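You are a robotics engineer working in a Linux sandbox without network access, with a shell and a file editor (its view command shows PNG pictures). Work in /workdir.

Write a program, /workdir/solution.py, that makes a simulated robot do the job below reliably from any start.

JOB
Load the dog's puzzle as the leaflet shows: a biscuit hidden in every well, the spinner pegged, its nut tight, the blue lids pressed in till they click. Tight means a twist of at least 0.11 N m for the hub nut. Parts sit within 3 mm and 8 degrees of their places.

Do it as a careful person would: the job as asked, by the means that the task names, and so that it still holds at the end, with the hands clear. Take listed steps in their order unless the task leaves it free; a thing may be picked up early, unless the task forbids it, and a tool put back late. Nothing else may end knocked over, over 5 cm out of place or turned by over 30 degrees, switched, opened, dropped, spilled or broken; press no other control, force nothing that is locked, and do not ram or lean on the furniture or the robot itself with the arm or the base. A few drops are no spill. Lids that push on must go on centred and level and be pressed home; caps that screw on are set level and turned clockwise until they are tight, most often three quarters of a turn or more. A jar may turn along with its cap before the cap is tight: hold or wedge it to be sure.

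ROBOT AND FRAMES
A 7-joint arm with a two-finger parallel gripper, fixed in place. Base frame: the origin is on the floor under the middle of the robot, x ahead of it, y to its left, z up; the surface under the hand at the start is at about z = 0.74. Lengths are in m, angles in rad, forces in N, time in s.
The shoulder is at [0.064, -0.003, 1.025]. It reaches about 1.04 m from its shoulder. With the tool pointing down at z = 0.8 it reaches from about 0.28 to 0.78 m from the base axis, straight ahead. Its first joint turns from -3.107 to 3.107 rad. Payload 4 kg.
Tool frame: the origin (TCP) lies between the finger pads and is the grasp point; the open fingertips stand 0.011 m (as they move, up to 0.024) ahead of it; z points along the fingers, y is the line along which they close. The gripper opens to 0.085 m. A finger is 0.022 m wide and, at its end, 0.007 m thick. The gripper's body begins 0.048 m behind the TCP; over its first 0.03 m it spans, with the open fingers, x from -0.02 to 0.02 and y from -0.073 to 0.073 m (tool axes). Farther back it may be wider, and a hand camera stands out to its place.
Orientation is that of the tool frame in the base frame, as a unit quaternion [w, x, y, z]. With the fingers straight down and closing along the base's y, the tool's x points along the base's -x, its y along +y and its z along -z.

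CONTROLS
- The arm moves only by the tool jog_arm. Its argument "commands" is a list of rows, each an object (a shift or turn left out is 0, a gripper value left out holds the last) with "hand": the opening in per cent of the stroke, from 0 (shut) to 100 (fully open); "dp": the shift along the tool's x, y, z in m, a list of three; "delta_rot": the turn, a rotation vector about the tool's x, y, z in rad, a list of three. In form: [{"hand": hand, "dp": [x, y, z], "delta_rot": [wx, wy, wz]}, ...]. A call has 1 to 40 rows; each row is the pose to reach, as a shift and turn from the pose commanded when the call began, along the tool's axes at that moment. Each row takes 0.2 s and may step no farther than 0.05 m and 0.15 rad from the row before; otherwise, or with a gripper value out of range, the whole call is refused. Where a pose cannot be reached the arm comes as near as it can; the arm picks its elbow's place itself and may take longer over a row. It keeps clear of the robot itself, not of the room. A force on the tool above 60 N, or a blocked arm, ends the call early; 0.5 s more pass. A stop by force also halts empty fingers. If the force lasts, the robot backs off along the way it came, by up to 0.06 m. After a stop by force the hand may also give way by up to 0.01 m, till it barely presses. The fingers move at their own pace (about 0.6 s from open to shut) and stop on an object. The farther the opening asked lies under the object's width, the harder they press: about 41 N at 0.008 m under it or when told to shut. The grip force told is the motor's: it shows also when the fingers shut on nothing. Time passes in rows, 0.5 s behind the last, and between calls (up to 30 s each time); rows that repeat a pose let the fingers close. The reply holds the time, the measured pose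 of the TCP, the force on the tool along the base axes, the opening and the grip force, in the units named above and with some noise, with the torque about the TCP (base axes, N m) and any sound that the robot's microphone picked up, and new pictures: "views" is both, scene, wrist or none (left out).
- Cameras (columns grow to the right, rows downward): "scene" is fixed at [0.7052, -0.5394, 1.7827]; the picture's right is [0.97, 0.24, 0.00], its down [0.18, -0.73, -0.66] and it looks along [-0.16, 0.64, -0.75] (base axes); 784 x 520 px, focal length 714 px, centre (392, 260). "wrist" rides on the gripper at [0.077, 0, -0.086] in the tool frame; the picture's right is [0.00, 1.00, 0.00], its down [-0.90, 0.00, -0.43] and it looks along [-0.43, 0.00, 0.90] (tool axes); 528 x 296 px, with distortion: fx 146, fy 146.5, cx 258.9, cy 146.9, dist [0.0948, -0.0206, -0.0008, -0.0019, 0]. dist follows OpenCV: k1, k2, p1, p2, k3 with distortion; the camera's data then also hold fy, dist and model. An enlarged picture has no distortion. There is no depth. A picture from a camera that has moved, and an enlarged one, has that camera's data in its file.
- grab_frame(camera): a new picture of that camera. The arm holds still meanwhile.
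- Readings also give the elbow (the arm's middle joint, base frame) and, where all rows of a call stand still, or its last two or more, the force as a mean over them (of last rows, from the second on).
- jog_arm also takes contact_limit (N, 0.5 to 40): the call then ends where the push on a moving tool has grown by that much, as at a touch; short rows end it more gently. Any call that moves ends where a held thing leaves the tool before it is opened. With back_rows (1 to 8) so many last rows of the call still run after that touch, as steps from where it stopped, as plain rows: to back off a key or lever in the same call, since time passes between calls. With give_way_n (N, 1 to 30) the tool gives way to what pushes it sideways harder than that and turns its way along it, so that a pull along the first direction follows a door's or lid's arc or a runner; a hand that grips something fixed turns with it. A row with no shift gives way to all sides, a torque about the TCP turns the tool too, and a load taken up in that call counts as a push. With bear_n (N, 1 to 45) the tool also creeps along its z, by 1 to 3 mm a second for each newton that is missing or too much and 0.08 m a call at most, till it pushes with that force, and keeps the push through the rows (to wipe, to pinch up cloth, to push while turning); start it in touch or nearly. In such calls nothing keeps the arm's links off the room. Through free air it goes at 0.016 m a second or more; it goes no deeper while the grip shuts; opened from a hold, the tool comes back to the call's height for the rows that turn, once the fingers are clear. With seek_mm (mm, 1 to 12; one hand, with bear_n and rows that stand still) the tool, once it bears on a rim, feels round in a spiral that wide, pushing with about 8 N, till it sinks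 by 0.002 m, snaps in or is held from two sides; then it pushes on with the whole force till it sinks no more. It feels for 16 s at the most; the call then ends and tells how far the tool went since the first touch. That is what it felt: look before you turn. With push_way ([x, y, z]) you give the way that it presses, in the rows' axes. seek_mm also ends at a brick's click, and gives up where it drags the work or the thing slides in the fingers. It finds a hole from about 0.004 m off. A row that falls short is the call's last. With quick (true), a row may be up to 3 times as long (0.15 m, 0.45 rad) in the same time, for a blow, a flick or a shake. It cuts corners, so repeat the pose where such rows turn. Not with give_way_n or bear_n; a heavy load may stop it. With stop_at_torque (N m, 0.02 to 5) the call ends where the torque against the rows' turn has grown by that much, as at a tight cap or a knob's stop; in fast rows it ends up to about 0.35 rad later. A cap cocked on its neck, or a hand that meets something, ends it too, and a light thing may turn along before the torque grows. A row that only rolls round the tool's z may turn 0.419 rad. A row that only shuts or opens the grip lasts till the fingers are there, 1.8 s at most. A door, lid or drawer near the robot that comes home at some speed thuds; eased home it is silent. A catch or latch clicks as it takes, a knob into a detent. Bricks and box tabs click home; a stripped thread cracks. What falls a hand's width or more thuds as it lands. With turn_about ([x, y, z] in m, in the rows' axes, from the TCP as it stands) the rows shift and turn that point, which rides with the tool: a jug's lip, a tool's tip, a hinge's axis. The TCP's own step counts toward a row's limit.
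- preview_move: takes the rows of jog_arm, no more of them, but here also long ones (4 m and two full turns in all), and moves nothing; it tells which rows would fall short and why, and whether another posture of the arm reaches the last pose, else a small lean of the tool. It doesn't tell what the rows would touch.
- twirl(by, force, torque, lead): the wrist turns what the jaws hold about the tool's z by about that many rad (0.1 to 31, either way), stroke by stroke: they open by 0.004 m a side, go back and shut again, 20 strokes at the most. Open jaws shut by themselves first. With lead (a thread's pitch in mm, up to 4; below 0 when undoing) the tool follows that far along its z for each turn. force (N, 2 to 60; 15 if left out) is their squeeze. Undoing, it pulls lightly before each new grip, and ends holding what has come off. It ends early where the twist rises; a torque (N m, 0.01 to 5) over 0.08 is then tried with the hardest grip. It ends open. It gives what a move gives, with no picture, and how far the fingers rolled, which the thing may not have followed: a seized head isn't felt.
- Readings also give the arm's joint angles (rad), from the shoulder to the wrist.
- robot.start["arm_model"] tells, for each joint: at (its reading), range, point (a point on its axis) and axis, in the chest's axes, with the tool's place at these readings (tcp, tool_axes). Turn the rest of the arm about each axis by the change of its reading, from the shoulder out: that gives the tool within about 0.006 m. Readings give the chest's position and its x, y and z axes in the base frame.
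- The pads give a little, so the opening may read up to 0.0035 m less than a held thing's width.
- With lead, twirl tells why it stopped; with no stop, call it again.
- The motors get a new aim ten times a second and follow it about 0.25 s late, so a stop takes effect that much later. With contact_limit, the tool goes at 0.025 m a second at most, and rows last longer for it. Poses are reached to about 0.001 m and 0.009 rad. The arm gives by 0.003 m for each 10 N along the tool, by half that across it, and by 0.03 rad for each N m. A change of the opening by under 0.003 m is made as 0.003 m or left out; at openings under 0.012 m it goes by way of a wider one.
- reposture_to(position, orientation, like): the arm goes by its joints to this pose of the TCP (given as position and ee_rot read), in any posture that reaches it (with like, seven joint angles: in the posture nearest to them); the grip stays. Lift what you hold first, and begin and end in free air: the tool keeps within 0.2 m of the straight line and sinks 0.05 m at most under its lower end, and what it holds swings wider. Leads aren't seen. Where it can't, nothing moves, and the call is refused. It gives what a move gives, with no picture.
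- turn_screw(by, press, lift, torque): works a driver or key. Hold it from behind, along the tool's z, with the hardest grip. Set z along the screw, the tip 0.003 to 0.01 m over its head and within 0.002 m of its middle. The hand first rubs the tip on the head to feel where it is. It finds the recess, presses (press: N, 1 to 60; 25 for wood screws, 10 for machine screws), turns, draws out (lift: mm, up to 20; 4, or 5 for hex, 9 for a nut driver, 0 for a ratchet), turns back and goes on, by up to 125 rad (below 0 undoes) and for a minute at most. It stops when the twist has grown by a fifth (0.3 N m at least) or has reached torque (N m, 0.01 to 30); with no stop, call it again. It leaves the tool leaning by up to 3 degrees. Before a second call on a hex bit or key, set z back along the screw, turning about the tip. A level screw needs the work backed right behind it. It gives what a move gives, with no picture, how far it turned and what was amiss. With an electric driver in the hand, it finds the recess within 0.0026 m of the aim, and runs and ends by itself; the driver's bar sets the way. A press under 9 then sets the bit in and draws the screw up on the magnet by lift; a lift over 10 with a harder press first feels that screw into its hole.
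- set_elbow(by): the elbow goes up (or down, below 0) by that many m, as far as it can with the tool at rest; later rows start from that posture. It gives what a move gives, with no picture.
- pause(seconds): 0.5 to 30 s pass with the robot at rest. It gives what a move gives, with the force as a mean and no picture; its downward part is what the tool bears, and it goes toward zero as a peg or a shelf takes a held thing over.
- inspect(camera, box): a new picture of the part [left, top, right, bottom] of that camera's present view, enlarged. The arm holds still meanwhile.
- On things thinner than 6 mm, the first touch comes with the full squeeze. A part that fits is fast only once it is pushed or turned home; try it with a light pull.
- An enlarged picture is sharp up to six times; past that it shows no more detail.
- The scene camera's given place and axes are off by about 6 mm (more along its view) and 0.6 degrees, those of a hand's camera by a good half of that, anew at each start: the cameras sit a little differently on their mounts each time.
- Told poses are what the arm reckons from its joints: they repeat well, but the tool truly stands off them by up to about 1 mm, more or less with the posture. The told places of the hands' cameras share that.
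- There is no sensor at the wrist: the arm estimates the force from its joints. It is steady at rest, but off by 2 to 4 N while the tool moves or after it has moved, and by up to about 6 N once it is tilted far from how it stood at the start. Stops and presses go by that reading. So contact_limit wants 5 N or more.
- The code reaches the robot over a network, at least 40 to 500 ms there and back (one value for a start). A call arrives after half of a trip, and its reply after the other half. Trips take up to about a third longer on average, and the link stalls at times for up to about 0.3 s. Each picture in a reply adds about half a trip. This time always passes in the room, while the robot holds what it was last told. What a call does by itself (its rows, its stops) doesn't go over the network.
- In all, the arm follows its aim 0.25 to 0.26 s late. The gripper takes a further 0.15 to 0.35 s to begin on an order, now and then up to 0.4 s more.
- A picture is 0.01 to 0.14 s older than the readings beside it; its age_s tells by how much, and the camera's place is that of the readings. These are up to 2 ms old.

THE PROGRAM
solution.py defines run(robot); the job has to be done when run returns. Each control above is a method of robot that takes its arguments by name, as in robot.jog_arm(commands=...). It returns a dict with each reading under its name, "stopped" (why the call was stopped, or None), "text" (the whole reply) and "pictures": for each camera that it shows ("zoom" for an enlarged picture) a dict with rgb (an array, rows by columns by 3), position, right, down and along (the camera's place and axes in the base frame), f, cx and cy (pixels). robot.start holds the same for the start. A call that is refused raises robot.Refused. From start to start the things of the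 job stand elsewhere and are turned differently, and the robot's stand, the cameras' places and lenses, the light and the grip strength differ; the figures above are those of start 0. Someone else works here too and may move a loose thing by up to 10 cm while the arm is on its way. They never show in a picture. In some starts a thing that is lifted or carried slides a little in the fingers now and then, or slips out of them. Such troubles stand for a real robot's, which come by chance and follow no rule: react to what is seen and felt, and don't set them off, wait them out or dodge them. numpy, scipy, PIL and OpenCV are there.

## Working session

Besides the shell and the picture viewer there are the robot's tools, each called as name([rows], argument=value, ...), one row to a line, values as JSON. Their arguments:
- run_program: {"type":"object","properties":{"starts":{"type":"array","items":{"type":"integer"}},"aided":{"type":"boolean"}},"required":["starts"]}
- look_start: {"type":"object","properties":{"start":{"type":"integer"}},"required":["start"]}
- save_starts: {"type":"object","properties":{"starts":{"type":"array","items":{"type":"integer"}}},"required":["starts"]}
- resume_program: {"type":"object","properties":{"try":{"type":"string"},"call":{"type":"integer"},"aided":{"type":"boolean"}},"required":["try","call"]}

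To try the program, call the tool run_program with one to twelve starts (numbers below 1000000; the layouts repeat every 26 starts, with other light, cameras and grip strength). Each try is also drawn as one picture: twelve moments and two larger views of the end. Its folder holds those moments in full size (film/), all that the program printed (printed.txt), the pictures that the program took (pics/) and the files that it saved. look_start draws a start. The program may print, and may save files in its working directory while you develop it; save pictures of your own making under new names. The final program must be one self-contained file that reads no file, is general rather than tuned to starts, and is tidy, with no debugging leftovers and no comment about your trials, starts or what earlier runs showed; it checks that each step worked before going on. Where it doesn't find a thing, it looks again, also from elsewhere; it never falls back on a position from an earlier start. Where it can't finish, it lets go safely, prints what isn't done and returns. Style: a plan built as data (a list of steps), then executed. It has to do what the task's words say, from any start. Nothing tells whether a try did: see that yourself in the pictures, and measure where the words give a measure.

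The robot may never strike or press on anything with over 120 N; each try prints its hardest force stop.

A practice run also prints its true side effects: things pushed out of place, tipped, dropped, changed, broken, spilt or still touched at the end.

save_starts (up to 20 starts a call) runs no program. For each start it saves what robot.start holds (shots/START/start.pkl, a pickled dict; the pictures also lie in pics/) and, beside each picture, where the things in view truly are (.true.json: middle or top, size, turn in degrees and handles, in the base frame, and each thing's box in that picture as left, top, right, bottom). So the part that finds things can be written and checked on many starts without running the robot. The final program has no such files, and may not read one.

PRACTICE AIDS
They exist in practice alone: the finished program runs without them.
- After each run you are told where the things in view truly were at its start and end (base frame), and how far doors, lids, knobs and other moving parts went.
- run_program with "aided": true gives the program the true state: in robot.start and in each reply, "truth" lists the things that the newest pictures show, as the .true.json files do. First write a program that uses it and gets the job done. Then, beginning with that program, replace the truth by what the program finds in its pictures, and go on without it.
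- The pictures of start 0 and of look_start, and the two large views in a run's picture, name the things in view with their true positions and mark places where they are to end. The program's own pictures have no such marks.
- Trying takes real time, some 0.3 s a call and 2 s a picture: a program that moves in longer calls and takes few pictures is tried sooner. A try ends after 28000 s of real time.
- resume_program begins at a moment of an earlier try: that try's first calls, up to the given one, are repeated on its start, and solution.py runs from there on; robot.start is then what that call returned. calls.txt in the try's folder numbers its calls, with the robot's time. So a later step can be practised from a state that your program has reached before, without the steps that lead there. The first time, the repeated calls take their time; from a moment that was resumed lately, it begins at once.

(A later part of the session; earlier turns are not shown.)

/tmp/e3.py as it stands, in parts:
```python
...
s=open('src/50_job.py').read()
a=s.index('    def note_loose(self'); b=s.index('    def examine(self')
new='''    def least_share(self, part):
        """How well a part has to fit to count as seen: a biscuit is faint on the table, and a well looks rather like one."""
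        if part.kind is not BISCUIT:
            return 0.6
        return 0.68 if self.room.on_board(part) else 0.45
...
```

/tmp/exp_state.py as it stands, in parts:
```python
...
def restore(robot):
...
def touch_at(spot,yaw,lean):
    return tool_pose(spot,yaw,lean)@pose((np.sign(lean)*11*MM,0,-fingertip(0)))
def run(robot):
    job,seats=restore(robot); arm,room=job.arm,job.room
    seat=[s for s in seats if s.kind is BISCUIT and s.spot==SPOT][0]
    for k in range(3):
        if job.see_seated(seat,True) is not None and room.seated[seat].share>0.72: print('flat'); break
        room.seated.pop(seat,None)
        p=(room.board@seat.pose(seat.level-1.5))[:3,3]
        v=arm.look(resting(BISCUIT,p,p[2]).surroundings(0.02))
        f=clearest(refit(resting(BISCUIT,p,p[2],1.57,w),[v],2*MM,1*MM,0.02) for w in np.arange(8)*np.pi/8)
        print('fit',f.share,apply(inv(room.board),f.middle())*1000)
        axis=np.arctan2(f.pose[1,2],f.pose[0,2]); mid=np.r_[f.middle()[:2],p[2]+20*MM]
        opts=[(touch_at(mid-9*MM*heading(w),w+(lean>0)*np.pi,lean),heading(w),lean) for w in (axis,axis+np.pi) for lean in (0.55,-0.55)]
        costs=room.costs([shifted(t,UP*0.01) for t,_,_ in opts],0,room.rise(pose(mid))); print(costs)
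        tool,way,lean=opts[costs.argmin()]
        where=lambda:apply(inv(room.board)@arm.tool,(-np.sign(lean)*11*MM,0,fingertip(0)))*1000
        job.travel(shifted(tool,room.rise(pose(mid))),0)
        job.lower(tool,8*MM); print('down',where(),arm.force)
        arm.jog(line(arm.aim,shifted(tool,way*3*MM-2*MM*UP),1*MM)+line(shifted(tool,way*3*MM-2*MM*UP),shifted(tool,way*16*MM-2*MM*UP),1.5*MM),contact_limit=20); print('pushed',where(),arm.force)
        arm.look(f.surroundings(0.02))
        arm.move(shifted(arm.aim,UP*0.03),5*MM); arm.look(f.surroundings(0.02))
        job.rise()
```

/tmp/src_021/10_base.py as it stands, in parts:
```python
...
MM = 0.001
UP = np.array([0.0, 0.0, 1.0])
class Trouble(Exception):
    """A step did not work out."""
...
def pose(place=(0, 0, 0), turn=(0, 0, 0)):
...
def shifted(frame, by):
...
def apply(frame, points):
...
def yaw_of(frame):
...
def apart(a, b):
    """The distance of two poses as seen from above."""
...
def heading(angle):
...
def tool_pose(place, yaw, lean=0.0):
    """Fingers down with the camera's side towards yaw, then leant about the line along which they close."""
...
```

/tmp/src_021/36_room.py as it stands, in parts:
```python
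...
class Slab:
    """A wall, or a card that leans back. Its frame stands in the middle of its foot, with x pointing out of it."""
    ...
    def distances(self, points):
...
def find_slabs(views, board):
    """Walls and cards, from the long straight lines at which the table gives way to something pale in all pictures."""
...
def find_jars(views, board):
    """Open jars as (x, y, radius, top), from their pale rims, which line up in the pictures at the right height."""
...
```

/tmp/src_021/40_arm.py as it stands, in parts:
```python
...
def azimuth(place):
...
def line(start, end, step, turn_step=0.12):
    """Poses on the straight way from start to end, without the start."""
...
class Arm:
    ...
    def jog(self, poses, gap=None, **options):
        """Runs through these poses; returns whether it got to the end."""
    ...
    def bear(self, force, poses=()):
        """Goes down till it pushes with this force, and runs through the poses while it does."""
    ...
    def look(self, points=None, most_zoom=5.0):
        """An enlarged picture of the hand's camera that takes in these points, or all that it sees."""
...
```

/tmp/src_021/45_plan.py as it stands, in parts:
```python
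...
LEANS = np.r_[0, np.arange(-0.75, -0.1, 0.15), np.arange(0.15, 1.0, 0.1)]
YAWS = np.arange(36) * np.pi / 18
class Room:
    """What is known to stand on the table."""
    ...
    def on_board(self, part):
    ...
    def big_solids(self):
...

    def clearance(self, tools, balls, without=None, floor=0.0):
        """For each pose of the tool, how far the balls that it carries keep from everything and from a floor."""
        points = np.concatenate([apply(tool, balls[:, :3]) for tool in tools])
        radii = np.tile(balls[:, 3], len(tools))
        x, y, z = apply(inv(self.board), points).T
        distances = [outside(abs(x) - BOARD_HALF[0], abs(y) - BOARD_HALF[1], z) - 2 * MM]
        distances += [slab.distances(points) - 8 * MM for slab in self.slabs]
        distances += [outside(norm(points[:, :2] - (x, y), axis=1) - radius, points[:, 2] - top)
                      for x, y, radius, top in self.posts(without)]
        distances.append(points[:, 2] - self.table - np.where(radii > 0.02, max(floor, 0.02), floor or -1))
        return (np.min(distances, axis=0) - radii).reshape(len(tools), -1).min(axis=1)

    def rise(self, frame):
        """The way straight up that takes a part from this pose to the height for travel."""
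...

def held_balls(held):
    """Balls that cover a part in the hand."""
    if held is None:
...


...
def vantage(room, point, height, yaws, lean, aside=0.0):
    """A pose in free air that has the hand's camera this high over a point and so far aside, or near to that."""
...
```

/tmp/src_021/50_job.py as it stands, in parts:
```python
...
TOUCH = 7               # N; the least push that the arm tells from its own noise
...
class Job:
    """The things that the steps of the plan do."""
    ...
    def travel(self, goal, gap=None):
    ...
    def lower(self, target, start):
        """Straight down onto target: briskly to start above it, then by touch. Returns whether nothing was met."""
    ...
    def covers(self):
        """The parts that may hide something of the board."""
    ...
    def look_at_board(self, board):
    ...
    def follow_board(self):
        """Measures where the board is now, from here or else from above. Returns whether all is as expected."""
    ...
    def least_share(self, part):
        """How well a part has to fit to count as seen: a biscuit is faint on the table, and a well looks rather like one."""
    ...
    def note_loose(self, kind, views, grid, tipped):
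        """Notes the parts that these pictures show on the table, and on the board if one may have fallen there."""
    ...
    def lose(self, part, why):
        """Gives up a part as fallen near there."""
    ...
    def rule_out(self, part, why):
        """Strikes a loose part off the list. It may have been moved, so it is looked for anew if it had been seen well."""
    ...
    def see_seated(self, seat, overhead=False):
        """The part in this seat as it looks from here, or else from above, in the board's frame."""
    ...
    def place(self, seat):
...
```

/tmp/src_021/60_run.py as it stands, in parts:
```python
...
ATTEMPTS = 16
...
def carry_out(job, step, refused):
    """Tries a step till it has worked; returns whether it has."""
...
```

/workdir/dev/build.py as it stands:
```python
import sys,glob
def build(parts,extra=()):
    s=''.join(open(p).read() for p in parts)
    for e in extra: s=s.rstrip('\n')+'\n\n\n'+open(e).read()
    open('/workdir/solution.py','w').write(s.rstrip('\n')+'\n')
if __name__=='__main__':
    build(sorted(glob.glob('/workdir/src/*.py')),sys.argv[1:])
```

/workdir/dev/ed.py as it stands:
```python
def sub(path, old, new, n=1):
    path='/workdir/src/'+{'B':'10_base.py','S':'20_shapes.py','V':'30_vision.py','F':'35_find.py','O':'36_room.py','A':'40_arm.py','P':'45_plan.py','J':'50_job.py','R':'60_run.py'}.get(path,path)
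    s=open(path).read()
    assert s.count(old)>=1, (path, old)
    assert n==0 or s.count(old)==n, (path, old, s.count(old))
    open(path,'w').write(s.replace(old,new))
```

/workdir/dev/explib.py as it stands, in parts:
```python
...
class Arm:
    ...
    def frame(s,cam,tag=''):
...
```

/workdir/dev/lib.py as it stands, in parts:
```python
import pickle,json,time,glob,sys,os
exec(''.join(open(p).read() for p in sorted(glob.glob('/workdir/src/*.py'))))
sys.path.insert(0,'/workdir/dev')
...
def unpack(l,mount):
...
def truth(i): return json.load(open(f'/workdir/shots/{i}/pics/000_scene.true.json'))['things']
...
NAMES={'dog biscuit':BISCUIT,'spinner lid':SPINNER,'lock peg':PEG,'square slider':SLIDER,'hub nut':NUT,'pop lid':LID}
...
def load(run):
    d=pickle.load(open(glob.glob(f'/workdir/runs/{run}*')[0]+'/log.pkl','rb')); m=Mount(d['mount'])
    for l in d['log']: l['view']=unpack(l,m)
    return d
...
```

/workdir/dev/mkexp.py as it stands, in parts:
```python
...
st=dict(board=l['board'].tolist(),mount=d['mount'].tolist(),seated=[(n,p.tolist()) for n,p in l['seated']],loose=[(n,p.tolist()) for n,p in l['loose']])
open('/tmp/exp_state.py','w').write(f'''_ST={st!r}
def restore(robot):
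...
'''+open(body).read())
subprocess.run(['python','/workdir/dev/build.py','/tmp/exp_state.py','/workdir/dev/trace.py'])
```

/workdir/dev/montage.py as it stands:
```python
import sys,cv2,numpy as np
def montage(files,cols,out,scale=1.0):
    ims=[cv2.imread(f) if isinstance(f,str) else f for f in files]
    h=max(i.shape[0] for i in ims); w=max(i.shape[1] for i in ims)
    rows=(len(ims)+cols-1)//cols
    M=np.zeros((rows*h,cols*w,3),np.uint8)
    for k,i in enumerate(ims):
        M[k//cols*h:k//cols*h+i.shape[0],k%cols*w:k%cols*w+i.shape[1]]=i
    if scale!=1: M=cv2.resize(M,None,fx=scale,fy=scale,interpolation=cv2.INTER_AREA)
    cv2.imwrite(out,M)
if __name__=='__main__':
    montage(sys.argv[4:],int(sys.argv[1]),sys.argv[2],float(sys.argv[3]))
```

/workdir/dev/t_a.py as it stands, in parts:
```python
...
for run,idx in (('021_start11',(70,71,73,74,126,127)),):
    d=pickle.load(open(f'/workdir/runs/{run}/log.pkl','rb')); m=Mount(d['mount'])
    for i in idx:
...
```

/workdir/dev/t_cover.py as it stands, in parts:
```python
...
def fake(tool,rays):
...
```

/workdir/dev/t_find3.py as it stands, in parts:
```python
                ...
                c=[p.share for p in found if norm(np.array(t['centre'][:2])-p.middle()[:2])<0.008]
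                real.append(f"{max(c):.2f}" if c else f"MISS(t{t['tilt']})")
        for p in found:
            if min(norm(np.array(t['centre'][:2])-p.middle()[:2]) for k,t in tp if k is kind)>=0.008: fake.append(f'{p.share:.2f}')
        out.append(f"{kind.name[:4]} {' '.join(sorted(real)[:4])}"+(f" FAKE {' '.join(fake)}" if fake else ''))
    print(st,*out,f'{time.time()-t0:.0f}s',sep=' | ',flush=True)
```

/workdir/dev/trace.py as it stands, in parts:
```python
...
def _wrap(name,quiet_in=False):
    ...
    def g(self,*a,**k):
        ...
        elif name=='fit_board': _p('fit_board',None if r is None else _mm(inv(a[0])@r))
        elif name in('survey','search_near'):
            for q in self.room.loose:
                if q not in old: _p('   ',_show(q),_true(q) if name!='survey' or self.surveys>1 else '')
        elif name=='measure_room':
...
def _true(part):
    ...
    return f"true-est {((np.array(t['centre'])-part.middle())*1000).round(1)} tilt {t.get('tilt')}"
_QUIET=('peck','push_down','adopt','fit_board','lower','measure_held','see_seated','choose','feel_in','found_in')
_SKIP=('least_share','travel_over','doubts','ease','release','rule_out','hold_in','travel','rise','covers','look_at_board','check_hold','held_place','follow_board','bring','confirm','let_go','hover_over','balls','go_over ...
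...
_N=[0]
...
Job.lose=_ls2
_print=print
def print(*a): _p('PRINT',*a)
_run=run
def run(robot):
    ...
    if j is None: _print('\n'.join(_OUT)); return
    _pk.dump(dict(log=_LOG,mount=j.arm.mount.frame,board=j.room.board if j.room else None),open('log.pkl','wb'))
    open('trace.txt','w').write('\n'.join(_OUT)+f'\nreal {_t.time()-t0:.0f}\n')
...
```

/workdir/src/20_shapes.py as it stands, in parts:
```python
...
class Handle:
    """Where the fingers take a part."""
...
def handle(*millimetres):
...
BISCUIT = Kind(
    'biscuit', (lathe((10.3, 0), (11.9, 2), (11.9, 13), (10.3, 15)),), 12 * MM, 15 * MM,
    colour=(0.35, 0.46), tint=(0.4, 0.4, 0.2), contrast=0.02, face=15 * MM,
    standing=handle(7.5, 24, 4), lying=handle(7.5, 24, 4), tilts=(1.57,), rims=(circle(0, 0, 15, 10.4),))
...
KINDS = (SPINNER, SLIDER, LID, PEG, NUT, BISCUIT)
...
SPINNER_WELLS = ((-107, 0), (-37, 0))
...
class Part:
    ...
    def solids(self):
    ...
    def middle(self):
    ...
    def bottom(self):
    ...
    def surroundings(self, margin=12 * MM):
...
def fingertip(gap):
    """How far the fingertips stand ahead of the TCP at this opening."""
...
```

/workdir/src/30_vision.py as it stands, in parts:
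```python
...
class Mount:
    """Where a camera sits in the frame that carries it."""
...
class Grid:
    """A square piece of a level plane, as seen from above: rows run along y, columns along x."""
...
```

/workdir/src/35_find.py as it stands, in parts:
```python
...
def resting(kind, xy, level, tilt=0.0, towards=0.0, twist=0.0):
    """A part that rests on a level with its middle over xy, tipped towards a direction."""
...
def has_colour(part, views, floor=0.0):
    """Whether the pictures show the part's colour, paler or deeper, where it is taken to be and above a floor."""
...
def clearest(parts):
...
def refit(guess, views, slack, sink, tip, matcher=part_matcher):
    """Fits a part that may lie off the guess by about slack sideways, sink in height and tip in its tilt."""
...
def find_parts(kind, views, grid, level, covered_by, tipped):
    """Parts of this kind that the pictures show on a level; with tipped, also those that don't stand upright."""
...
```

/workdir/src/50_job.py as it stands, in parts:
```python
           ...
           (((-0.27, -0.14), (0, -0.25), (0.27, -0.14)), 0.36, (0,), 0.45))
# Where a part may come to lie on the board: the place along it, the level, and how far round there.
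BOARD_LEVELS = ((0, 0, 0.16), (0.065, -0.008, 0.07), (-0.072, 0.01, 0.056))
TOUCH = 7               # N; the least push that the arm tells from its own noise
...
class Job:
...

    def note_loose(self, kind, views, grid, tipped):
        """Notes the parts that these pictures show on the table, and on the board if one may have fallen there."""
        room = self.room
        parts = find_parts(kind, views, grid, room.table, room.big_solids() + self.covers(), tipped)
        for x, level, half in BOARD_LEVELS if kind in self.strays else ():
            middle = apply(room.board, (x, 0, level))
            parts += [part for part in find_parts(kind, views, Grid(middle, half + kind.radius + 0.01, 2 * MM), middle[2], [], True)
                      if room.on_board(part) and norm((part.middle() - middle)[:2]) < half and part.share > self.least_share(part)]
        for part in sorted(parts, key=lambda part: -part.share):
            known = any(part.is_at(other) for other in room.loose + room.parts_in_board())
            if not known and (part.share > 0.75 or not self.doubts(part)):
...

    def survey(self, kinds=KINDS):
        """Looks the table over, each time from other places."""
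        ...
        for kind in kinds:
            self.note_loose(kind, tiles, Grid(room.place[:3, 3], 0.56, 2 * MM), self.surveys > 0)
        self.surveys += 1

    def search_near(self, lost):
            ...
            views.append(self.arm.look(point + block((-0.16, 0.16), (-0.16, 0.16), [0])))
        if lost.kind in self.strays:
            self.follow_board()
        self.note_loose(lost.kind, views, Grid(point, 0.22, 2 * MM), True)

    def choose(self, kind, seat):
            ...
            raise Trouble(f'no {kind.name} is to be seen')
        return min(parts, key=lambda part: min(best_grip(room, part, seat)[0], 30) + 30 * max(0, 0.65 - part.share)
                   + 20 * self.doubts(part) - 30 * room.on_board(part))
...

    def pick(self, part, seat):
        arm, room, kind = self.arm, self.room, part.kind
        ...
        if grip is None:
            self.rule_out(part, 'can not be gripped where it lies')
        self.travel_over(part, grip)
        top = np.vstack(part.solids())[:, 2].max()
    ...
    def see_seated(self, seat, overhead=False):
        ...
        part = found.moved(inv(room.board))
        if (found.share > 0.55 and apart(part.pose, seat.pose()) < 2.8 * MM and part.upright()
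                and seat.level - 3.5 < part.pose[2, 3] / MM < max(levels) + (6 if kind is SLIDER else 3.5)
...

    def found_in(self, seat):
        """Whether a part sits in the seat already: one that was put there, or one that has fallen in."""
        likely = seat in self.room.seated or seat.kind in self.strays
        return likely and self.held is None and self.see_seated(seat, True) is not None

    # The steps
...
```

```bash
cd /workdir/dev && cat > t_find4.py <<'EOF'
import sys
src=sys.argv[1]
exec(open('lib.py').read().replace('/workdir/src/',src+'/'))
np.set_printoptions(precision=2)
for run in sys.argv[2:]:
    st=int(run.split('start')[1]); c=f'/workdir/tmp/tiles_{run}.pkl'
    if not os.path.exists(c):
        d=pickle.load(open(f'/workdir/runs/{run}/log.pkl','rb')); m=Mount(d['mount']); L=d['log']
        T=[l for l in L if l['tag']=='tile'][:12]; board=T[0]['board']; wide=[unpack(l,m) for l in L if l['tag']=='wide'][:3]
        pickle.dump((T,d['mount'],board,[(s.foot,s.half_length,s.slope) for s in find_slabs(wide,board)],find_jars(wide,board)),open(c,'wb')); del d,L
    T,mount,board,slabs,jars=pickle.load(open(c,'rb')); m=Mount(mount); tiles=[unpack(l,m) for l in T]
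    room=Room(board); room.slabs,room.jars=[Slab(*s) for s in slabs],jars
    grid=Grid(room.place[:3,3],0.56,2*MM); tp=[(NAMES[t['name']],t) for t in truth(st%26) if t['name'] in NAMES]; t0=time.time(); out=[]
    for kind in KINDS:
        found=find_parts(kind,tiles,grid,room.table,room.big_solids(),False)
        real=[];fake=[]
        for k,t in tp:
            if k is kind:
                c=[p.share for p in found if norm(np.array(t['centre'][:2])-p.middle()[:2])<0.008]
                real.append(f"{max(c):.2f}"[1:] if c else f"MISS(t{t['tilt']})")
        for p in found:
            if min(norm(np.array(t['centre'][:2])-p.middle()[:2]) for k,t in tp if k is kind)>=0.008: fake.append(f'{p.share:.2f}'[1:])
        out.append(f"{kind.name[:3]} {' '.join(sorted(real,key=lambda s:(s[0]!='M',s))[:3])}"+(f" FAKE {' '.join(fake)}" if fake else ''))
    print(st,*out,f'{time.time()-t0:.0f}s',sep='|',flush=True)
EOF
R=$(cd ../runs; ls -d 020* 021*); export OMP_NUM_THREADS=1 OPENBLAS_NUM_THREADS=1
python t_find4.py /tmp/src_021 $R > /tmp/f_old.txt 2>&1 & sleep 45; python t_find4.py /workdir/src $R > /tmp/f_new.txt 2>&1; wait; paste -d'\n' /tmp/f_old.txt /tmp/f_new.txt
```

```text
26|spi .87|sli .58 .70|blu .63 .85 .88|peg .82|nut .94|bis MISS(t0) .42 .63|4s
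26|spi .87|sli .58 .70|blu .69 .87 .95|peg .82|nut .94|bis MISS(t0) .42 .63|8s
27|spi .67|sli .60 .64|blu .54 .55 .70|peg .79|nut .80|bis .50 .53 .62|4s
27|spi .67|sli .60 .64|blu .60 .61 .71|peg .79|nut .80|bis .50 .53 .62|5s
29|spi .84|sli .81 .84|blu .73 .76 .79|peg .86|nut .00|bis .64 .68 .69|4s
29|spi .84|sli .81 .84|blu .69 .78 .85|peg .86|nut .00|bis .64 .68 .69|5s
31|spi .90|sli MISS(t0) .69|blu MISS(t0) MISS(t0) .44|peg .65|nut .61 FAKE .46|bis .44 .44 .47|4s
31|spi .90|sli MISS(t0) .69|blu MISS(t0) .42 .50|peg .65|nut .61|bis .44 .44 .47|6s
33|spi .87|sli .66 .94|blu .75 .83 .98|peg .87|nut .99|bis .62 .64 .65|4s
33|spi .87|sli .66 .94|blu .76 .85 .99|peg .87|nut .99|bis .62 .64 .65|6s
35|spi .55|sli MISS(t0) .57|blu .44 .46 .49|peg .60|nut .69|bis MISS(t28) MISS(t31) .43|5s
35|spi .55|sli MISS(t0) .57|blu .48 .50 .50|peg .60|nut .69|bis MISS(t28) MISS(t31) .43|7s
38|spi .80|sli .73 .77|blu .72 .91 .95|peg .88|nut .99|bis .46 .63 .67|6s
38|spi .80|sli .73 .77|blu .67 .91 .97|peg .88|nut .99|bis .46 .63 .67|6s
51|spi .81|sli .65 .68|blu .82 .84 .94|peg MISS(t0)|nut .89|bis .42 .46 .58|4s
51|spi .81|sli .65 .68|blu .85 .87 .99|peg MISS(t0)|nut .89|bis .42 .46 .58|7s
11|spi .84|sli .62 .74|blu .65 .67 .83|peg .75|nut .97|bis MISS(t39) .62 .66|5s
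11|spi .84|sli .62 .74|blu .72 .74 .91|peg .75|nut .97|bis MISS(t39) .62 .66|7s
13|spi .85|sli .73 .75|blu .63 .74 .90|peg .91|nut .96|bis .50 .53 .68|8s
13|spi .85|sli .73 .75|blu .69 .77 .95|peg .91|nut .96|bis .50 .53 .68|7s
2|spi .86|sli .77 .81|blu .73 .86 .88|peg .95|nut .00|bis .47 .66 .70|7s
2|spi .86|sli .77 .81|blu .00 .77 .90|peg .95|nut .00|bis .47 .66 .70|5s
4|spi .84|sli .75 .75|blu .71 .72 .78|peg .68|nut .99|bis MISS(t31) .68 .70|6s
4|spi .84|sli .75 .75|blu .74 .75 .83|peg .68|nut .99|bis MISS(t31) .68 .70|4s
6|spi .77|sli .68 .75|blu .74 .78 .88|peg .94|nut .94|bis .43 .54 .60|5s
6|spi .77|sli .68 .75|blu .79 .85 .94|peg .94|nut .94|bis .43 .54 .60|5s
7|spi .83|sli .64 .83|blu .70 .84 .92|peg .72|nut .92|bis MISS(t0) .57 .62|4s
7|spi .83|sli .64 .83|blu .71 .87 .94|peg .72|nut .92|bis MISS(t0) .57 .62|5s
8|spi .84|sli .73 .89|blu .63 .65 .69|peg .67|nut .99|bis .46 .51 .60|5s
8|spi .84|sli .73 .89|blu .68 .69 .69|peg .67|nut .99|bis .46 .51 .60|6s
9|spi .83|sli .60 .76|blu .68 .76 .84|peg .94|nut .96|bis MISS(t0) MISS(t28) .44|5s
9|spi .83|sli .60 .76|blu .72 .81 .88|peg .94|nut .96|bis MISS(t0) MISS(t28) .44|4s
```

```bash
cd /workdir && python - <<'EOF'
exec(open('dev/ed.py').read())
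sub('P','''        distances += [slab.distances(points) - 8 * MM for slab in self.slabs]
''','''        distances += [slab.distances(points) - self.margin(slab, without) for slab in self.slabs]
''')
sub('P','''    def clearance(self, tools''','''    @staticmethod
    def margin(slab, part):
        """How far to keep from a wall or card: a part that lies closer to it shows that there is room."""
        return min(8 * MM, slab.distances(np.vstack(part.solids())).min()) if part else 8 * MM

    def clearance(self, tools''')
sub('P','''def held_balls(held):''','''def touch_at(spot, yaw, lean):
    """The tool's pose that has the lowest edge of the shut fingers on a spot, or the middle of their tips."""
    return tool_pose(spot, yaw, lean) @ pose((np.sign(lean) * 11 * MM, 0, -fingertip(0)))


def best_stroke(room, part, strokes, lift=0.0):
    """The easiest of these strokes on a part, each a pose of the shut fingers and a way from there."""
    costs = sum(room.costs([shifted(tool, share * way + lift * UP) for tool, way in strokes], 0, room.rise(part.pose), part)
                for share in (0, 1))
    if costs.min() == np.inf:
        raise Trouble(f'the {part.kind.name} is out of reach')
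    return strokes[costs.argmin()]


def best_drag(room, part):
    """The stroke that drags a part by its top into the open, or else towards the robot."""
    corners = np.vstack(part.solids())
    top = corners[corners[:, 2] > corners[:, 2].max() - 1 * MM].mean(axis=0)
    ways = 0.03 * np.array([heading(yaw) for yaw in YAWS])
    openness = room.clearance([pose(way) for way in ways], held_balls(part), part).clip(None, 0.025)
    way = ways[np.argmax(openness - 0.1 * ways @ heading(azimuth(top)))]
    return best_stroke(room, part, [(touch_at(top + way / 6, yaw, lean), way) for yaw in YAWS for lean in LEANS])


def best_push(room, biscuit, sunk):
    """The stroke that pushes a biscuit over that stands on edge in a well. Only a leaning finger gets into a sunk one."""
    spot = np.r_[biscuit.middle()[:2], room.board[2, 3] + (-5 if sunk else 3) * MM]
    for off in (0, 0.4, 0.8):
        ways = np.arctan2(biscuit.pose[1, 2], biscuit.pose[0, 2]) + np.array([off, -off, np.pi + off, np.pi - off])
        strokes = [(touch_at(spot - 9.5 * MM * heading(way), way + np.pi * (lean > 0), lean), 16 * MM * heading(way))
                   for way in ways for lean in np.array([-1, 1]) * (0.55 if sunk else 0.05)]
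        with suppress(Trouble):
            return best_stroke(room, biscuit, strokes, 10 * MM if sunk else 0)
    raise Trouble('the biscuit is out of reach')


def held_balls(held):''')

sub('J','''# Where a part may come to lie on the board: the place along it, the level, and how far round there.
BOARD_LEVELS = ((0, 0, 0.16), (0.065, -0.008, 0.07), (-0.072, 0.01, 0.056))''','''# Where a part may come to lie on the board: the place along it, the level, and how far round there.
BOARD_LEVELS = ((0, 0, 0.16), (0.065, -0.008, 0.08), (-0.072, 0.01, 0.056))''')
sub('J','''    def note_loose(self, kind, views, grid, tipped):
        """Notes the parts that these pictures show on the table, and on the board if one may have fallen there."""
        room = self.room
        parts = find_parts(kind, views, grid, room.table, room.big_solids() + self.covers(), tipped)
        for x, level, half in BOARD_LEVELS if kind in self.strays else ():
            middle = apply(room.board, (x, 0, level))
            parts += [part for part in find_parts(kind, views, Grid(middle, half + kind.radius + 0.01, 2 * MM), middle[2], [], True)
                      if room.on_board(part) and norm((part.middle() - middle)[:2]) < half and part.share > self.least_share(part)]
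        for part in sorted(parts, key=lambda part: -part.share):
''','''    def note_loose(self, parts):
        room = self.room
        for part in sorted(parts, key=lambda part: -part.share):
''')
sub('J','''    def survey(self, kinds=KINDS):''','''    def search_table(self, kind, views, grid, tipped):
        self.note_loose(find_parts(kind, views, grid, self.room.table, self.room.big_solids() + self.covers(), tipped))

    def search_board_top(self, kind):
        """Looks from three places for a part that has fallen on the board, other than down into a well."""
        room, views, parts = self.room, [], []
        for along in (-0.11, 0.11, 0):
            self.travel(vantage(room, apply(room.place, (along, -0.09, 0)), 0.25, [yaw_of(room.place) + np.pi / 2], 0.4), 0)
            views.append(self.look_at_board(room.board))
        self.follow_board()
        for x, level, half in BOARD_LEVELS:
            middle = apply(room.board, (x, 0, level))
            parts += [part for part in find_parts(kind, views, Grid(middle, half + kind.radius + 0.01, 2 * MM), middle[2], [], True)
                      if room.on_board(part) and norm((part.middle() - middle)[:2]) < half]
        self.note_loose([part for part in parts if part.share > 0.6 and part.middle()[2] > room.board[2, 3] - 3 * MM])

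    def survey(self, kinds=KINDS):''')
sub('J','''            self.note_loose(kind, tiles, Grid(room.place[:3, 3], 0.56, 2 * MM), self.surveys > 0)
''','''            self.search_table(kind, tiles, Grid(room.place[:3, 3], 0.56, 2 * MM), self.surveys > 0)
            if kind in self.strays:
                self.search_board_top(kind)
''')
sub('J','''        if lost.kind in self.strays:
            self.follow_board()
        self.note_loose(lost.kind, views, Grid(point, 0.22, 2 * MM), True)
''','''        if lost.kind in self.strays and apart(lost.pose, room.board) < 0.3:
            self.search_board_top(lost.kind)
        self.search_table(lost.kind, views, Grid(point, 0.22, 2 * MM), True)
''')
sub('J',"+ 30 * max(0, 0.65 - part.share)","+ 60 * max(0, 0.75 - part.share)")
sub('J','''    def pick(self, part, seat):''','''    def drag_free(self, part):
        """Drags a part away from what keeps the fingers from getting round it; then it is to be looked for."""
        arm = self.arm
        self.room.loose.remove(part)
        self.ruled_out.append(part)
        tool, way = best_drag(self.room, part)
        self.travel(shifted(tool, self.room.rise(part.pose)), 0)
        self.lower(shifted(tool, -1 * MM * UP), 7 * MM)
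        arm.bear(6, [arm.aim] * 2 + line(arm.aim, shifted(arm.aim, way), 2 * MM))
        self.lose(part, 'was dragged away from where it could not be gripped')

    def pick(self, part, seat):''')
sub('J','''            self.rule_out(part, 'can not be gripped where it lies')
''','''            self.drag_free(part)
''')
sub('J','''        if (found.share > 0.55 and apart''','''        if (found.share > (0.72 if kind is BISCUIT else 0.55) and apart''')
sub('J','''    def found_in(self, seat):
        """Whether a part sits in the seat already: one that was put there, or one that has fallen in."""
        likely = seat in self.room.seated or seat.kind in self.strays
        return likely and self.held is None and self.see_seated(seat, True) is not None
''','''    def lay_flat(self, seat):
        """If the well under the camera holds a biscuit, that is not lying flat: it gets a push."""
        arm, room = self.arm, self.room
        home = Part(BISCUIT, room.board @ seat.pose())
        views = [arm.look(home.surroundings(0.02))]
        if has_colour(home, views):
            biscuit = clearest(refit(resting(BISCUIT, home.middle(), home.bottom(), np.pi / 2, way), views, 2 * MM, 1 * MM, 0.02)
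                               for way in YAWS[:18:2])
            tool, way = best_push(room, biscuit, seat.spot not in SPINNER_WELLS)
            self.travel(shifted(tool, room.rise(home.pose)), 0)
            self.lower(tool, 8 * MM)
            under = shifted(arm.aim, way / 5 - 2 * MM * UP)
            arm.jog(line(arm.aim, under, 1 * MM) + line(under, shifted(under, 0.8 * way), 1.5 * MM), contact_limit=2 * TOUCH)
            raise Trouble('a biscuit stood on edge in the well')

    def found_in(self, seat):
        """Whether a part sits in the seat already: one that was put there, or one that has fallen in."""
        if self.held or not (seat in self.room.seated or seat.kind in self.strays):
            return False
        if not self.see_seated(seat, True) and seat.kind is BISCUIT:
            self.lay_flat(seat)
        return seat in self.room.seated
''')
EOF
python - <<'EOF'
s=open('/workdir/dev/trace.py').read()
s=s.replace("elif name in('survey','search_near'):","elif name in('search_table','search_board_top'):")
s=s.replace("_true(q) if name!='survey' or self.surveys>1 else '')","_true(q) if self.surveys>0 else '')")
s=s.replace("_QUIET=('peck',","_QUIET=('search_table','peck',")
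s=s.replace("_print=print\n","""_SNAP=[]; _PLAN=[None]
def _part(p): return (p.kind.name,p.pose.tolist(),float(p.share),(p.handle.waist,p.handle.width,p.handle.reach))
def _seat(s): return (s.kind.name,s.spot)
_co=carry_out
def _snap(job,step):
    r=job.room
    if r: _SNAP.append(dict(call=_N[0],what=step.what,board=r.board.tolist(),place=r.place.tolist(),home=r.home.tolist(),mount=job.arm.mount.frame.tolist(),
        slabs=[(s.foot.tolist(),float(s.half_length),float(s.slope)) for s in r.slabs],jars=np.array(r.jars).tolist(),loose=[_part(p) for p in r.loose],
        seated=[(_seat(s),_part(p)) for s,p in r.seated.items()],free=[(a.tolist(),b) for a,b in r.free],held=_part(job.held) if job.held else None,grip_gap=float(job.grip_gap),
        ruled_out=[_part(p) for p in job.ruled_out],missing=[_part(p) for p in job.missing],strays=[k.name for k in job.strays],
        clicks_before=[(_seat(s),n) for s,n in job.clicks_before.items()],surveys=job.surveys,clicks=int(job.arm.clicks),aim=job.arm.aim.tolist()))
_mp=make_plan
def make_plan():
    plan=_mp()
    for step in plan:
        def act(job,*a,_f=step.action,_s=step):
            _snap(job,_s); return _f(job,*a)
        object.__setattr__(step,'action',act)
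    return plan
_print=print
""")
s=s.replace("_pk.dump(dict(log=_LOG,","_pk.dump(_SNAP,open('snaps.pkl','wb')); _pk.dump(dict(log=_LOG,")
open('/workdir/dev/trace.py','w').write(s)
EOF
cat > dev/mkres.py <<'EOF'
# python dev/mkres.py RUN CALL [LAST_STEP_WORDS] [extra hook files] : practice program that goes on from a snapshot
import sys,pickle,subprocess,glob
run,call=sys.argv[1],int(sys.argv[2]); last=sys.argv[3] if len(sys.argv)>3 else ''
snaps=pickle.load(open(glob.glob(f'/workdir/runs/{run}*')[0]+'/snaps.pkl','rb'))
st=[s for s in snaps if s['call']<=call][-1]; print('resume at call',st['call'],st['what'])
st=repr(st).replace('np.float64','float')
open('/tmp/exp_state.py','w').write(f'_ST={st}\n_LAST={last!r}\n'+'''
def run(robot):
    robot.start=dict(robot.pause(seconds=0.5),pictures=robot.grab_frame(camera='wrist')['pictures'])
    job,plan,S=Job(robot),make_plan(),_ST; K={k.name:k for k in KINDS}
    part=lambda t:Part(K[t[0]],np.array(t[1]),t[2],Handle(*t[3]))
    seats={(s.arguments[0].kind.name,s.arguments[0].spot):s.arguments[0] for s in plan if s.arguments}
    job.room=r=Room(np.array(S['board'])); r.place,r.home=np.array(S['place']),np.array(S['home']); job.arm.mount.frame=np.array(S['mount'])
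    r.slabs=[Slab(np.array(a),b,c) for a,b,c in S['slabs']]; r.jars=[tuple(j) for j in S['jars']]; r.loose=[part(p) for p in S['loose']]
    r.seated={seats[s]:part(p) for s,p in S['seated']}; r.free=[(np.array(a),b) for a,b in S['free']]
    job.held=part(S['held']) if S['held'] else None; job.grip_gap=S['grip_gap']; job.ruled_out=[part(p) for p in S['ruled_out']]; job.missing=[part(p) for p in S['missing']]
    job.strays={K[n] for n in S['strays']}; job.clicks_before={seats[s]:n for s,n in S['clicks_before']}; job.surveys=S['surveys']; job.arm.clicks=S['clicks']; job.arm.aim=np.array(S['aim'])
    while plan[0].what!=S['what']: plan.pop(0)
    while plan and carry_out(job,plan[0],robot.Refused):
        if _LAST and _LAST in plan.pop(0).what: print('stopped as asked'); return
        elif not _LAST: plan.pop(0)
    print('left',len(plan))
''')
subprocess.run(['python','/workdir/dev/build.py','/tmp/exp_state.py','/workdir/dev/trace.py',*sys.argv[4:]])
EOF
cat > dev/e_drag.py <<'EOF'
def run(robot):
    job,seats=restore(robot); arm,room=job.arm,job.room
    room.slabs=[Slab(pose(np.array(p)*MM,(0,0,np.radians(y))),h,np.radians(s)) for p,y,h,s in SLABS]
    room.loose=[p for p in room.loose if p.kind is not KIND]; room.free=[(np.r_[FREE,room.table],0)]; job.surveys=1
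    job.strays.add(KIND); job.missing.append(resting(KIND,AT,room.table))
    step=[s for s in make_plan() if s.what==WHAT][0]
    global ATTEMPTS; ATTEMPTS=5
    print('done',carry_out(job,step,robot.Refused))
EOF
grep -n "held\|pick <peg" runs/021_start11/trace.txt | sed -n 1,40p | grep "pick <peg"; sed -n 160,171p runs/021_start11/trace.txt | cut -c1-120;  sed -n 672,680p runs/021_start7/trace.txt | cut -c1-120
```

```text
149:  pick <peg [  17.2 -575.5  739.5] [-0. -0. -0.] 0.75> [ 272.1 -518.3  759.3] [  -0.    -0.  -131.3] t=314 call=190
178:  pick <peg [ 183.5 -512.1  741.3] [10.8 -8.8  4.2] 0.66> [ 271.9 -518.6  759.3] [  -0.    -0.  -131.2] t=362 call=223
228:  pick <peg [ 210.1 -524.7  747.5] [-106.    23.3  119.6] 0.87> [ 271.7 -518.7  759.3] [  -0.    -0.  -131.3] t=495 call=316
278:  pick <peg [ 210.2 -524.6  747. ] [-105.9   23.3  119.6] 0.92> [ 272.2 -518.4  759.3] [  -0.    -0.  -131.3] t=651 call=407
328:  pick <peg [ 210.  -524.6  747.2] [-106.1   23.2  119.6] 0.87> [ 271.8 -518.5  759.4] [  -0.    -0.  -131.2] t=804 call=498
378:  pick <peg [ 210.1 -524.6  747.3] [-106.    23.3  119.6] 0.88> [ 272.2 -518.5  759.4] [  -0.    -0.  -131.3] t=962 call=589
recover t=341 call=206
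line_up spinner@(-72, 0) t=343 call=207
      #66 shares [0.96]
    fit_board [0.5 0.3 0. ] [-0. -0. -0.]
    #67 see_seated
  see_seated -> <spinner [-72.    0.4   0.5] [-0.2 -0.2 -0. ] 0.96> true-est [1.  1.2 0.2] tilt 0
place peg@(-72, -38) t=345 call=211
      #68 shares [0.953]
    fit_board [-0.1 -0.2  0. ] [-0.  -0.   0.1]
    #69 see_seated
  see_seated -> None 
    search_near <peg [ 205.1 -533.5  825.6] [ 0.  -0.  28.6] 0.97> t=348 call=215
PRINT put a biscuit into lid well 3: the biscuit is not where it was seen
recover t=2071 call=881
place biscuit@(112, -40) t=2071 call=881
      #286 shares [0.982]
    fit_board [ 0.  -0.1 -0. ] [-0.  0.  0.]
    #287 see_seated
  see_seated -> None 
    survey [1] t=2077 call=885
PRINT put a biscuit into lid well 3: no biscuit is to be seen
```

```bash
cd /workdir && (echo "SLABS=[((446.5,-608.6,740.1),139,0.23,61),((532.2,-269.9,740.1),-135,0.43,90)]; KIND=PEG; AT=(0.205,-0.5335); FREE=(0.0172,-0.5755); WHAT='peg the spinner'"; cat dev/e_drag.py) > /tmp/body.py && python dev/mkexp.py 021_start11 69 /tmp/body.py
```

```text
(no output)
```

resume_program(try="021_start11", call=215, aided=true)

```text
start 11: the program ran to its end; ended at 645 s after 197 calls; force stops 0; side effects: none; picture: runs/028_start11/film.png
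truly, at the start (base frame, m): dog puzzle board middle [0.254, -0.597, 0.774], turned -131.0 degrees; dog biscuit middle [0.307, -0.227, 0.747], turned -80.0 degrees; dog biscuit middle [0.311, -0.373, 0.747], turned -114.0 degrees; dog biscuit middle [0.43, -0.218, 0.747], turned -59.0 degrees; dog biscuit middle [0.232, -0.382, 0.747], turned 64.0 degrees; dog biscuit middle [0.527, -0.361, 0.752], turned -83.0 degrees; dog biscuit middle [0.162, -0.357, 0.747], turned -170.0 degrees; dog biscuit middle [0.279, -0.295, 0.751], turned 68.0 degrees; spinner lid middle [0.102, -0.788, 0.752], turned -154.0 degrees; lock peg middle [0.019, -0.575, 0.761], turned -72.0 degrees; square slider middle [-0.021, -0.615, 0.755], turned 148.0 degrees; square slider middle [0.041, -0.501, 0.755], turned 11.0 degrees; hub nut middle [0.179, -0.483, 0.748], turned -31.0 degrees; pop lid middle [0.121, -0.41, 0.755], turned 16.0 degrees; pop lid middle [-0.044, -0.68, 0.755], turned 46.0 degrees; pop lid middle [0.104, -0.557, 0.755], turned 80.0 degrees
truly, at the end (base frame, m): dog puzzle board middle [0.254, -0.597, 0.774], turned -131.0 degrees; dog biscuit middle [0.311, -0.373, 0.747], turned -114.0 degrees; dog biscuit middle [0.43, -0.218, 0.747], turned -59.0 degrees; dog biscuit middle [0.527, -0.361, 0.752], turned -83.0 degrees; dog biscuit middle [0.162, -0.357, 0.747], turned -170.0 degrees; dog biscuit middle [0.279, -0.295, 0.751], turned 68.0 degrees; spinner lid middle [0.302, -0.543, 0.787], turned -131.0 degrees; lock peg middle [0.192, -0.515, 0.75], turned 57.0 degrees; square slider middle [-0.021, -0.615, 0.755], turned 148.0 degrees; square slider middle [0.041, -0.501, 0.755], turned 11.0 degrees; hub nut middle [0.179, -0.482, 0.748], turned -30.0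 degrees; pop lid middle [0.121, -0.41, 0.755], turned 16.0 degrees; pop lid middle [-0.044, -0.68, 0.755], turned 46.0 degrees; pop lid middle [0.104, -0.557, 0.755], turned 80.0 degrees; serving slate middle [0.41, -0.339, 0.743], turned -135.0 degrees; leaflet middle [0.518, -0.675, 0.873], turned -131.0 degrees
T peg the spinner: no peg is to be seen
PRINT peg the spinner: no peg is to be seen
PRINT peg the spinner: the peg is not where it was seen
PRINT peg the spinner: no peg is to be seen
PRINT done False
```

```bash
cd /workdir && cut -c1-200 runs/028*/trace.txt | grep -v -E "fit_board|shares|peck"; (echo "SLABS=[((1038.6,-304.9,740.4),180,0.43,90),((603.6,485.6,740.4),-90,0.45,90),((795.9,228,740.4),175,0.21,61)]; KIND=BISCUIT; AT=(0.74,0.40); FREE=(0.4267,0.348); WHAT='put a biscuit into lid well 3'"; cat dev/e_drag.py) > /tmp/body.py && python dev/mkexp.py 021_start7 287 /tmp/body.py
```

```text
place peg@(-72, -38) t=350 call=2
    #1 see_seated
  see_seated -> None 
    search_near <peg [ 205.  -533.5  740.1] [0. 0. 0.] 1.00> t=352 call=6
      #2 search_near
      #3 search_near
      search_board_top peg t=365 call=13
        #4 search_board_top
        #5 search_board_top
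        #6 search_board_top
          <peg [ 180.6 -509.9  741.7] [14.7 -4.6 -0.9] 0.57> true-est [ 13.1   0.3 -12.4] tilt 82
  choose -> <peg [ 180.6 -509.9  741.7] [14.7 -4.6 -0.9] 0.57>
  pick <peg [ 180.6 -509.9  741.7] [14.7 -4.6 -0.9] 0.57> [ 271.8 -518.5  759.3] [  -0.    -0.  -131.3] t=380 call=23
    #8 examine
    rejected <peg [ 181.  -510.8  740.1] [-0.  0. -0.] 0.13> colour True true-est [ 11.   -4.2 -11.6] tilt 82
PRINT peg the spinner: the peg is not where it was seen
recover t=393 call=27
line_up spinner@(-72, 0) t=393 call=27
    #10 see_seated
  see_seated -> <spinner [-71.8   0.5   0.2] [ 0.3 -0.3 -0. ] 0.93> true-est [1.4 1.1 0.5] tilt 0
place peg@(-72, -38) t=397 call=31
    #12 see_seated
  see_seated -> None 
    search_near <peg [ 180.6 -509.9  741.7] [14.7 -4.6 -0.9] 0.57> t=400 call=35
      #13 search_near
      #14 search_near
      search_board_top peg t=414 call=42
        #15 search_board_top
        #16 search_board_top
        #17 search_board_top
    survey [1] t=428 call=52
      search_board_top peg t=464 call=70
        #31 search_board_top
        #32 search_board_top
        #33 search_board_top
PRINT peg the spinner: no peg is to be seen
recover t=482 call=80
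line_up spinner@(-72, 0) t=482 call=80
    #36 see_seated
  see_seated -> <spinner [-71.9   0.4   0.4] [-0.2 -0.4  0.2] 0.98> true-est [0.9 1.  0.3] tilt 0
place peg@(-72, -38) t=491 call=84
    #38 see_seated
  see_seated -> None 
    survey [1] t=493 call=88
      search_board_top peg t=509 call=106
        #51 search_board_top
        #52 search_board_top
        #53 search_board_top
PRINT peg the spinner: no peg is to be seen
recover t=528 call=116
line_up spinner@(-72, 0) t=528 call=116
    #56 see_seated
  see_seated -> <spinner [-71.8   0.5   0.2] [ 0.1 -0.4 -0.1] 0.93> true-est [1.  1.2 0.4] tilt 0
place peg@(-72, -38) t=536 call=120
    #58 see_seated
  see_seated -> None 
    survey [1] t=539 call=124
          <peg [ 177.5 -509.7  739.2] [ 0.  0. -0.] 0.47> true-est [ 14.5  -5.3 -10.7] tilt 82
      search_board_top peg t=552 call=142
        #71 search_board_top
        #72 search_board_top
        #73 search_board_top
  choose -> <peg [ 177.5 -509.7  739.2] [ 0.  0. -0.] 0.47>
  pick <peg [ 177.5 -509.7  739.2] [ 0.  0. -0.] 0.47> [ 271.8 -518.8  759.3] [  -0.    -0.  -131.3] t=570 call=152
    #75 examine
    rejected <peg [ 199.2 -517.6  744.2] [ -3.2 -36.6   2.6] 0.27> colour True true-est [  5.7   1.8 -11.4] tilt 82
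PRINT peg the spinner: the peg is not where it was seen
recover t=581 call=156
line_up spinner@(-72, 0) t=581 call=156
    #77 see_seated
  see_seated -> <spinner [-72.    0.4   0.5] [-0.  -0.2 -0.1] 0.94> true-est [1.3 1.1 0.2] tilt 0
place peg@(-72, -38) t=585 call=160
    #79 see_seated
  see_seated -> None 
    survey [1] t=587 call=164
      search_board_top peg t=618 call=183
        #92 search_board_top
        #93 search_board_top
        #94 search_board_top
PRINT peg the spinner: no peg is to be seen
recover t=636 call=193
line_up spinner@(-72, 0) t=636 call=193
    #97 see_seated
  see_seated -> <spinner [-71.8   0.4   0.3] [-0.1 -0.3 -0.1] 0.93> true-est [1.2 1.  0.4] tilt 0
PRINT done False
real 312
```

resume_program(try="021_start7", call=885, aided=true)

```text
start 7: the program ran to its end; ended at 2173 s after 40 calls; force stops 0; side effects: none; picture: runs/029_start7/film.png
truly, at the start (base frame, m): dog puzzle board middle [0.657, 0.093, 0.774], turned -82.0 degrees; dog biscuit middle [0.423, 0.405, 0.747], turned -125.0 degrees; dog biscuit middle [0.426, 0.349, 0.747], turned 138.0 degrees; dog biscuit middle [0.612, 0.305, 0.753], turned 51.0 degrees; dog biscuit middle [0.735, 0.388, 0.747], turned -112.0 degrees; dog biscuit middle [0.743, 0.318, 0.747], turned -143.0 degrees; dog biscuit middle [0.543, 0.442, 0.747], turned -159.0 degrees; dog biscuit middle [0.438, 0.235, 0.747], turned 169.0 degrees; spinner lid middle [0.705, -0.216, 0.752], turned 1.0 degrees; lock peg middle [0.499, -0.094, 0.761], turned 95.0 degrees; square slider middle [0.481, 0.011, 0.755], turned -127.0 degrees; square slider middle [0.457, -0.147, 0.755], turned 161.0 degrees; hub nut middle [0.523, 0.136, 0.748], turned 14.0 degrees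; pop lid middle [0.505, 0.23, 0.755], turned -177.0 degrees; pop lid middle [0.455, 0.128, 0.755], turned 153.0 degrees; pop lid middle [0.801, -0.103, 0.755], turned 110.0 degrees
truly, at the end (base frame, m): dog puzzle board middle [0.657, 0.093, 0.774], turned -82.0 degrees; dog biscuit middle [0.713, -0.004, 0.756], turned -22.0 degrees; dog biscuit middle [0.634, -0.024, 0.756], turned -31.0 degrees; dog biscuit middle [0.627, 0.024, 0.756], turned 126.0 degrees; spinner lid middle [0.647, 0.164, 0.787], turned -81.0 degrees; lock peg middle [0.61, 0.159, 0.779], turned 95.0 degrees; square slider middle [0.481, 0.011, 0.755], turned -127.0 degrees; square slider middle [0.701, 0.074, 0.782], turned 98.0 degrees; pop lid middle [0.505, 0.23, 0.755], turned -177.0 degrees; pop lid middle [0.455, 0.128, 0.755], turned 153.0 degrees; pop lid middle [0.801, -0.103, 0.755], turned 110.0 degrees; bean jar middle [0.68, -0.32, 0.797], turned -90.0 degrees; leaflet middle [0.891, 0.199, 0.873], turned -94.0 degrees; glass weight middle [0.575, -0.335, 0.754], turned -90.0 degrees; green jar lid middle [0.469, -0.331, 0.754], turned -1.0 degrees; serving slate middle [0.58, 0.35, 0.743], turned -90.0 degrees
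PRINT done True
```

```bash
cd /workdir; cut -c1-200 runs/029*/trace.txt | grep -v -E "fit_board|shares|peck"
```

```text
place biscuit@(112, -40) t=2080 call=2
    #1 see_seated
  see_seated -> None 
  lay_flat biscuit@(112, -40) t=2082 call=6
    #2 lay_flat
    search_near <biscuit [740.  400.  740.4] [0. 0. 0.] 1.00> t=2082 call=7
      #3 search_near
      #4 search_near
          <biscuit [721.1 482.6 745.8] [20.6 -4.1  2.3] 0.62> true-est [-0.7  1.  -5.8] tilt 180
  choose -> <biscuit [721.1 482.6 745.8] [20.6 -4.1  2.3] 0.62>
  pick <biscuit [721.1 482.6 745.8] [20.6 -4.1  2.3] 0.62> [634.  -24.1 775.1] [  0.    0.  -81.8] t=2099 call=14
    #5 examine
    #6 examine
    adopt <biscuit [720.7 480.7 739.4] [-0.  0. -0.] 0.67> true-est [-0.7  0.3  0.1] tilt 180
    #7 pick
    adopt <biscuit [721.  480.7 740.3] [-0.  0. -0.] 0.77> true-est [-1.   0.3 -0.8] tilt 180
    lower True off [-0.1 -0.5 -0.2] [-0.1  0.1 -0. ] part 
    #8 pick
  held [-11.1   0.3  28.8] [-33.6 -33.8  85.4] gap 0.0236 lean 0.75
  set_in biscuit@(112, -40) t=2142 call=30
      #9 measure_held
      slide [-0.  -0.  -0.2] [0.1 0.  0. ] 0.98
    measure_held -> True [-11.2   0.3  28.8] [-33.5 -33.8  85.4] 0.96 true-est [-0.3 -0.4 -0.4] tilt 180
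    lower True off [-0.2  0.5 -0.3] [ 0.2 -0.1 -0. ] part [111.6 -40.4  -1. ] [  0.    0.2 -89.8]
  set_in -> True
    #11 see_seated
  see_seated -> <biscuit [112.  -40.3 -24.4] [0. 0. 0.] 1.00> true-est [ 0.1 -0.5 -1.1] tilt 180
PRINT done True
real 70
```

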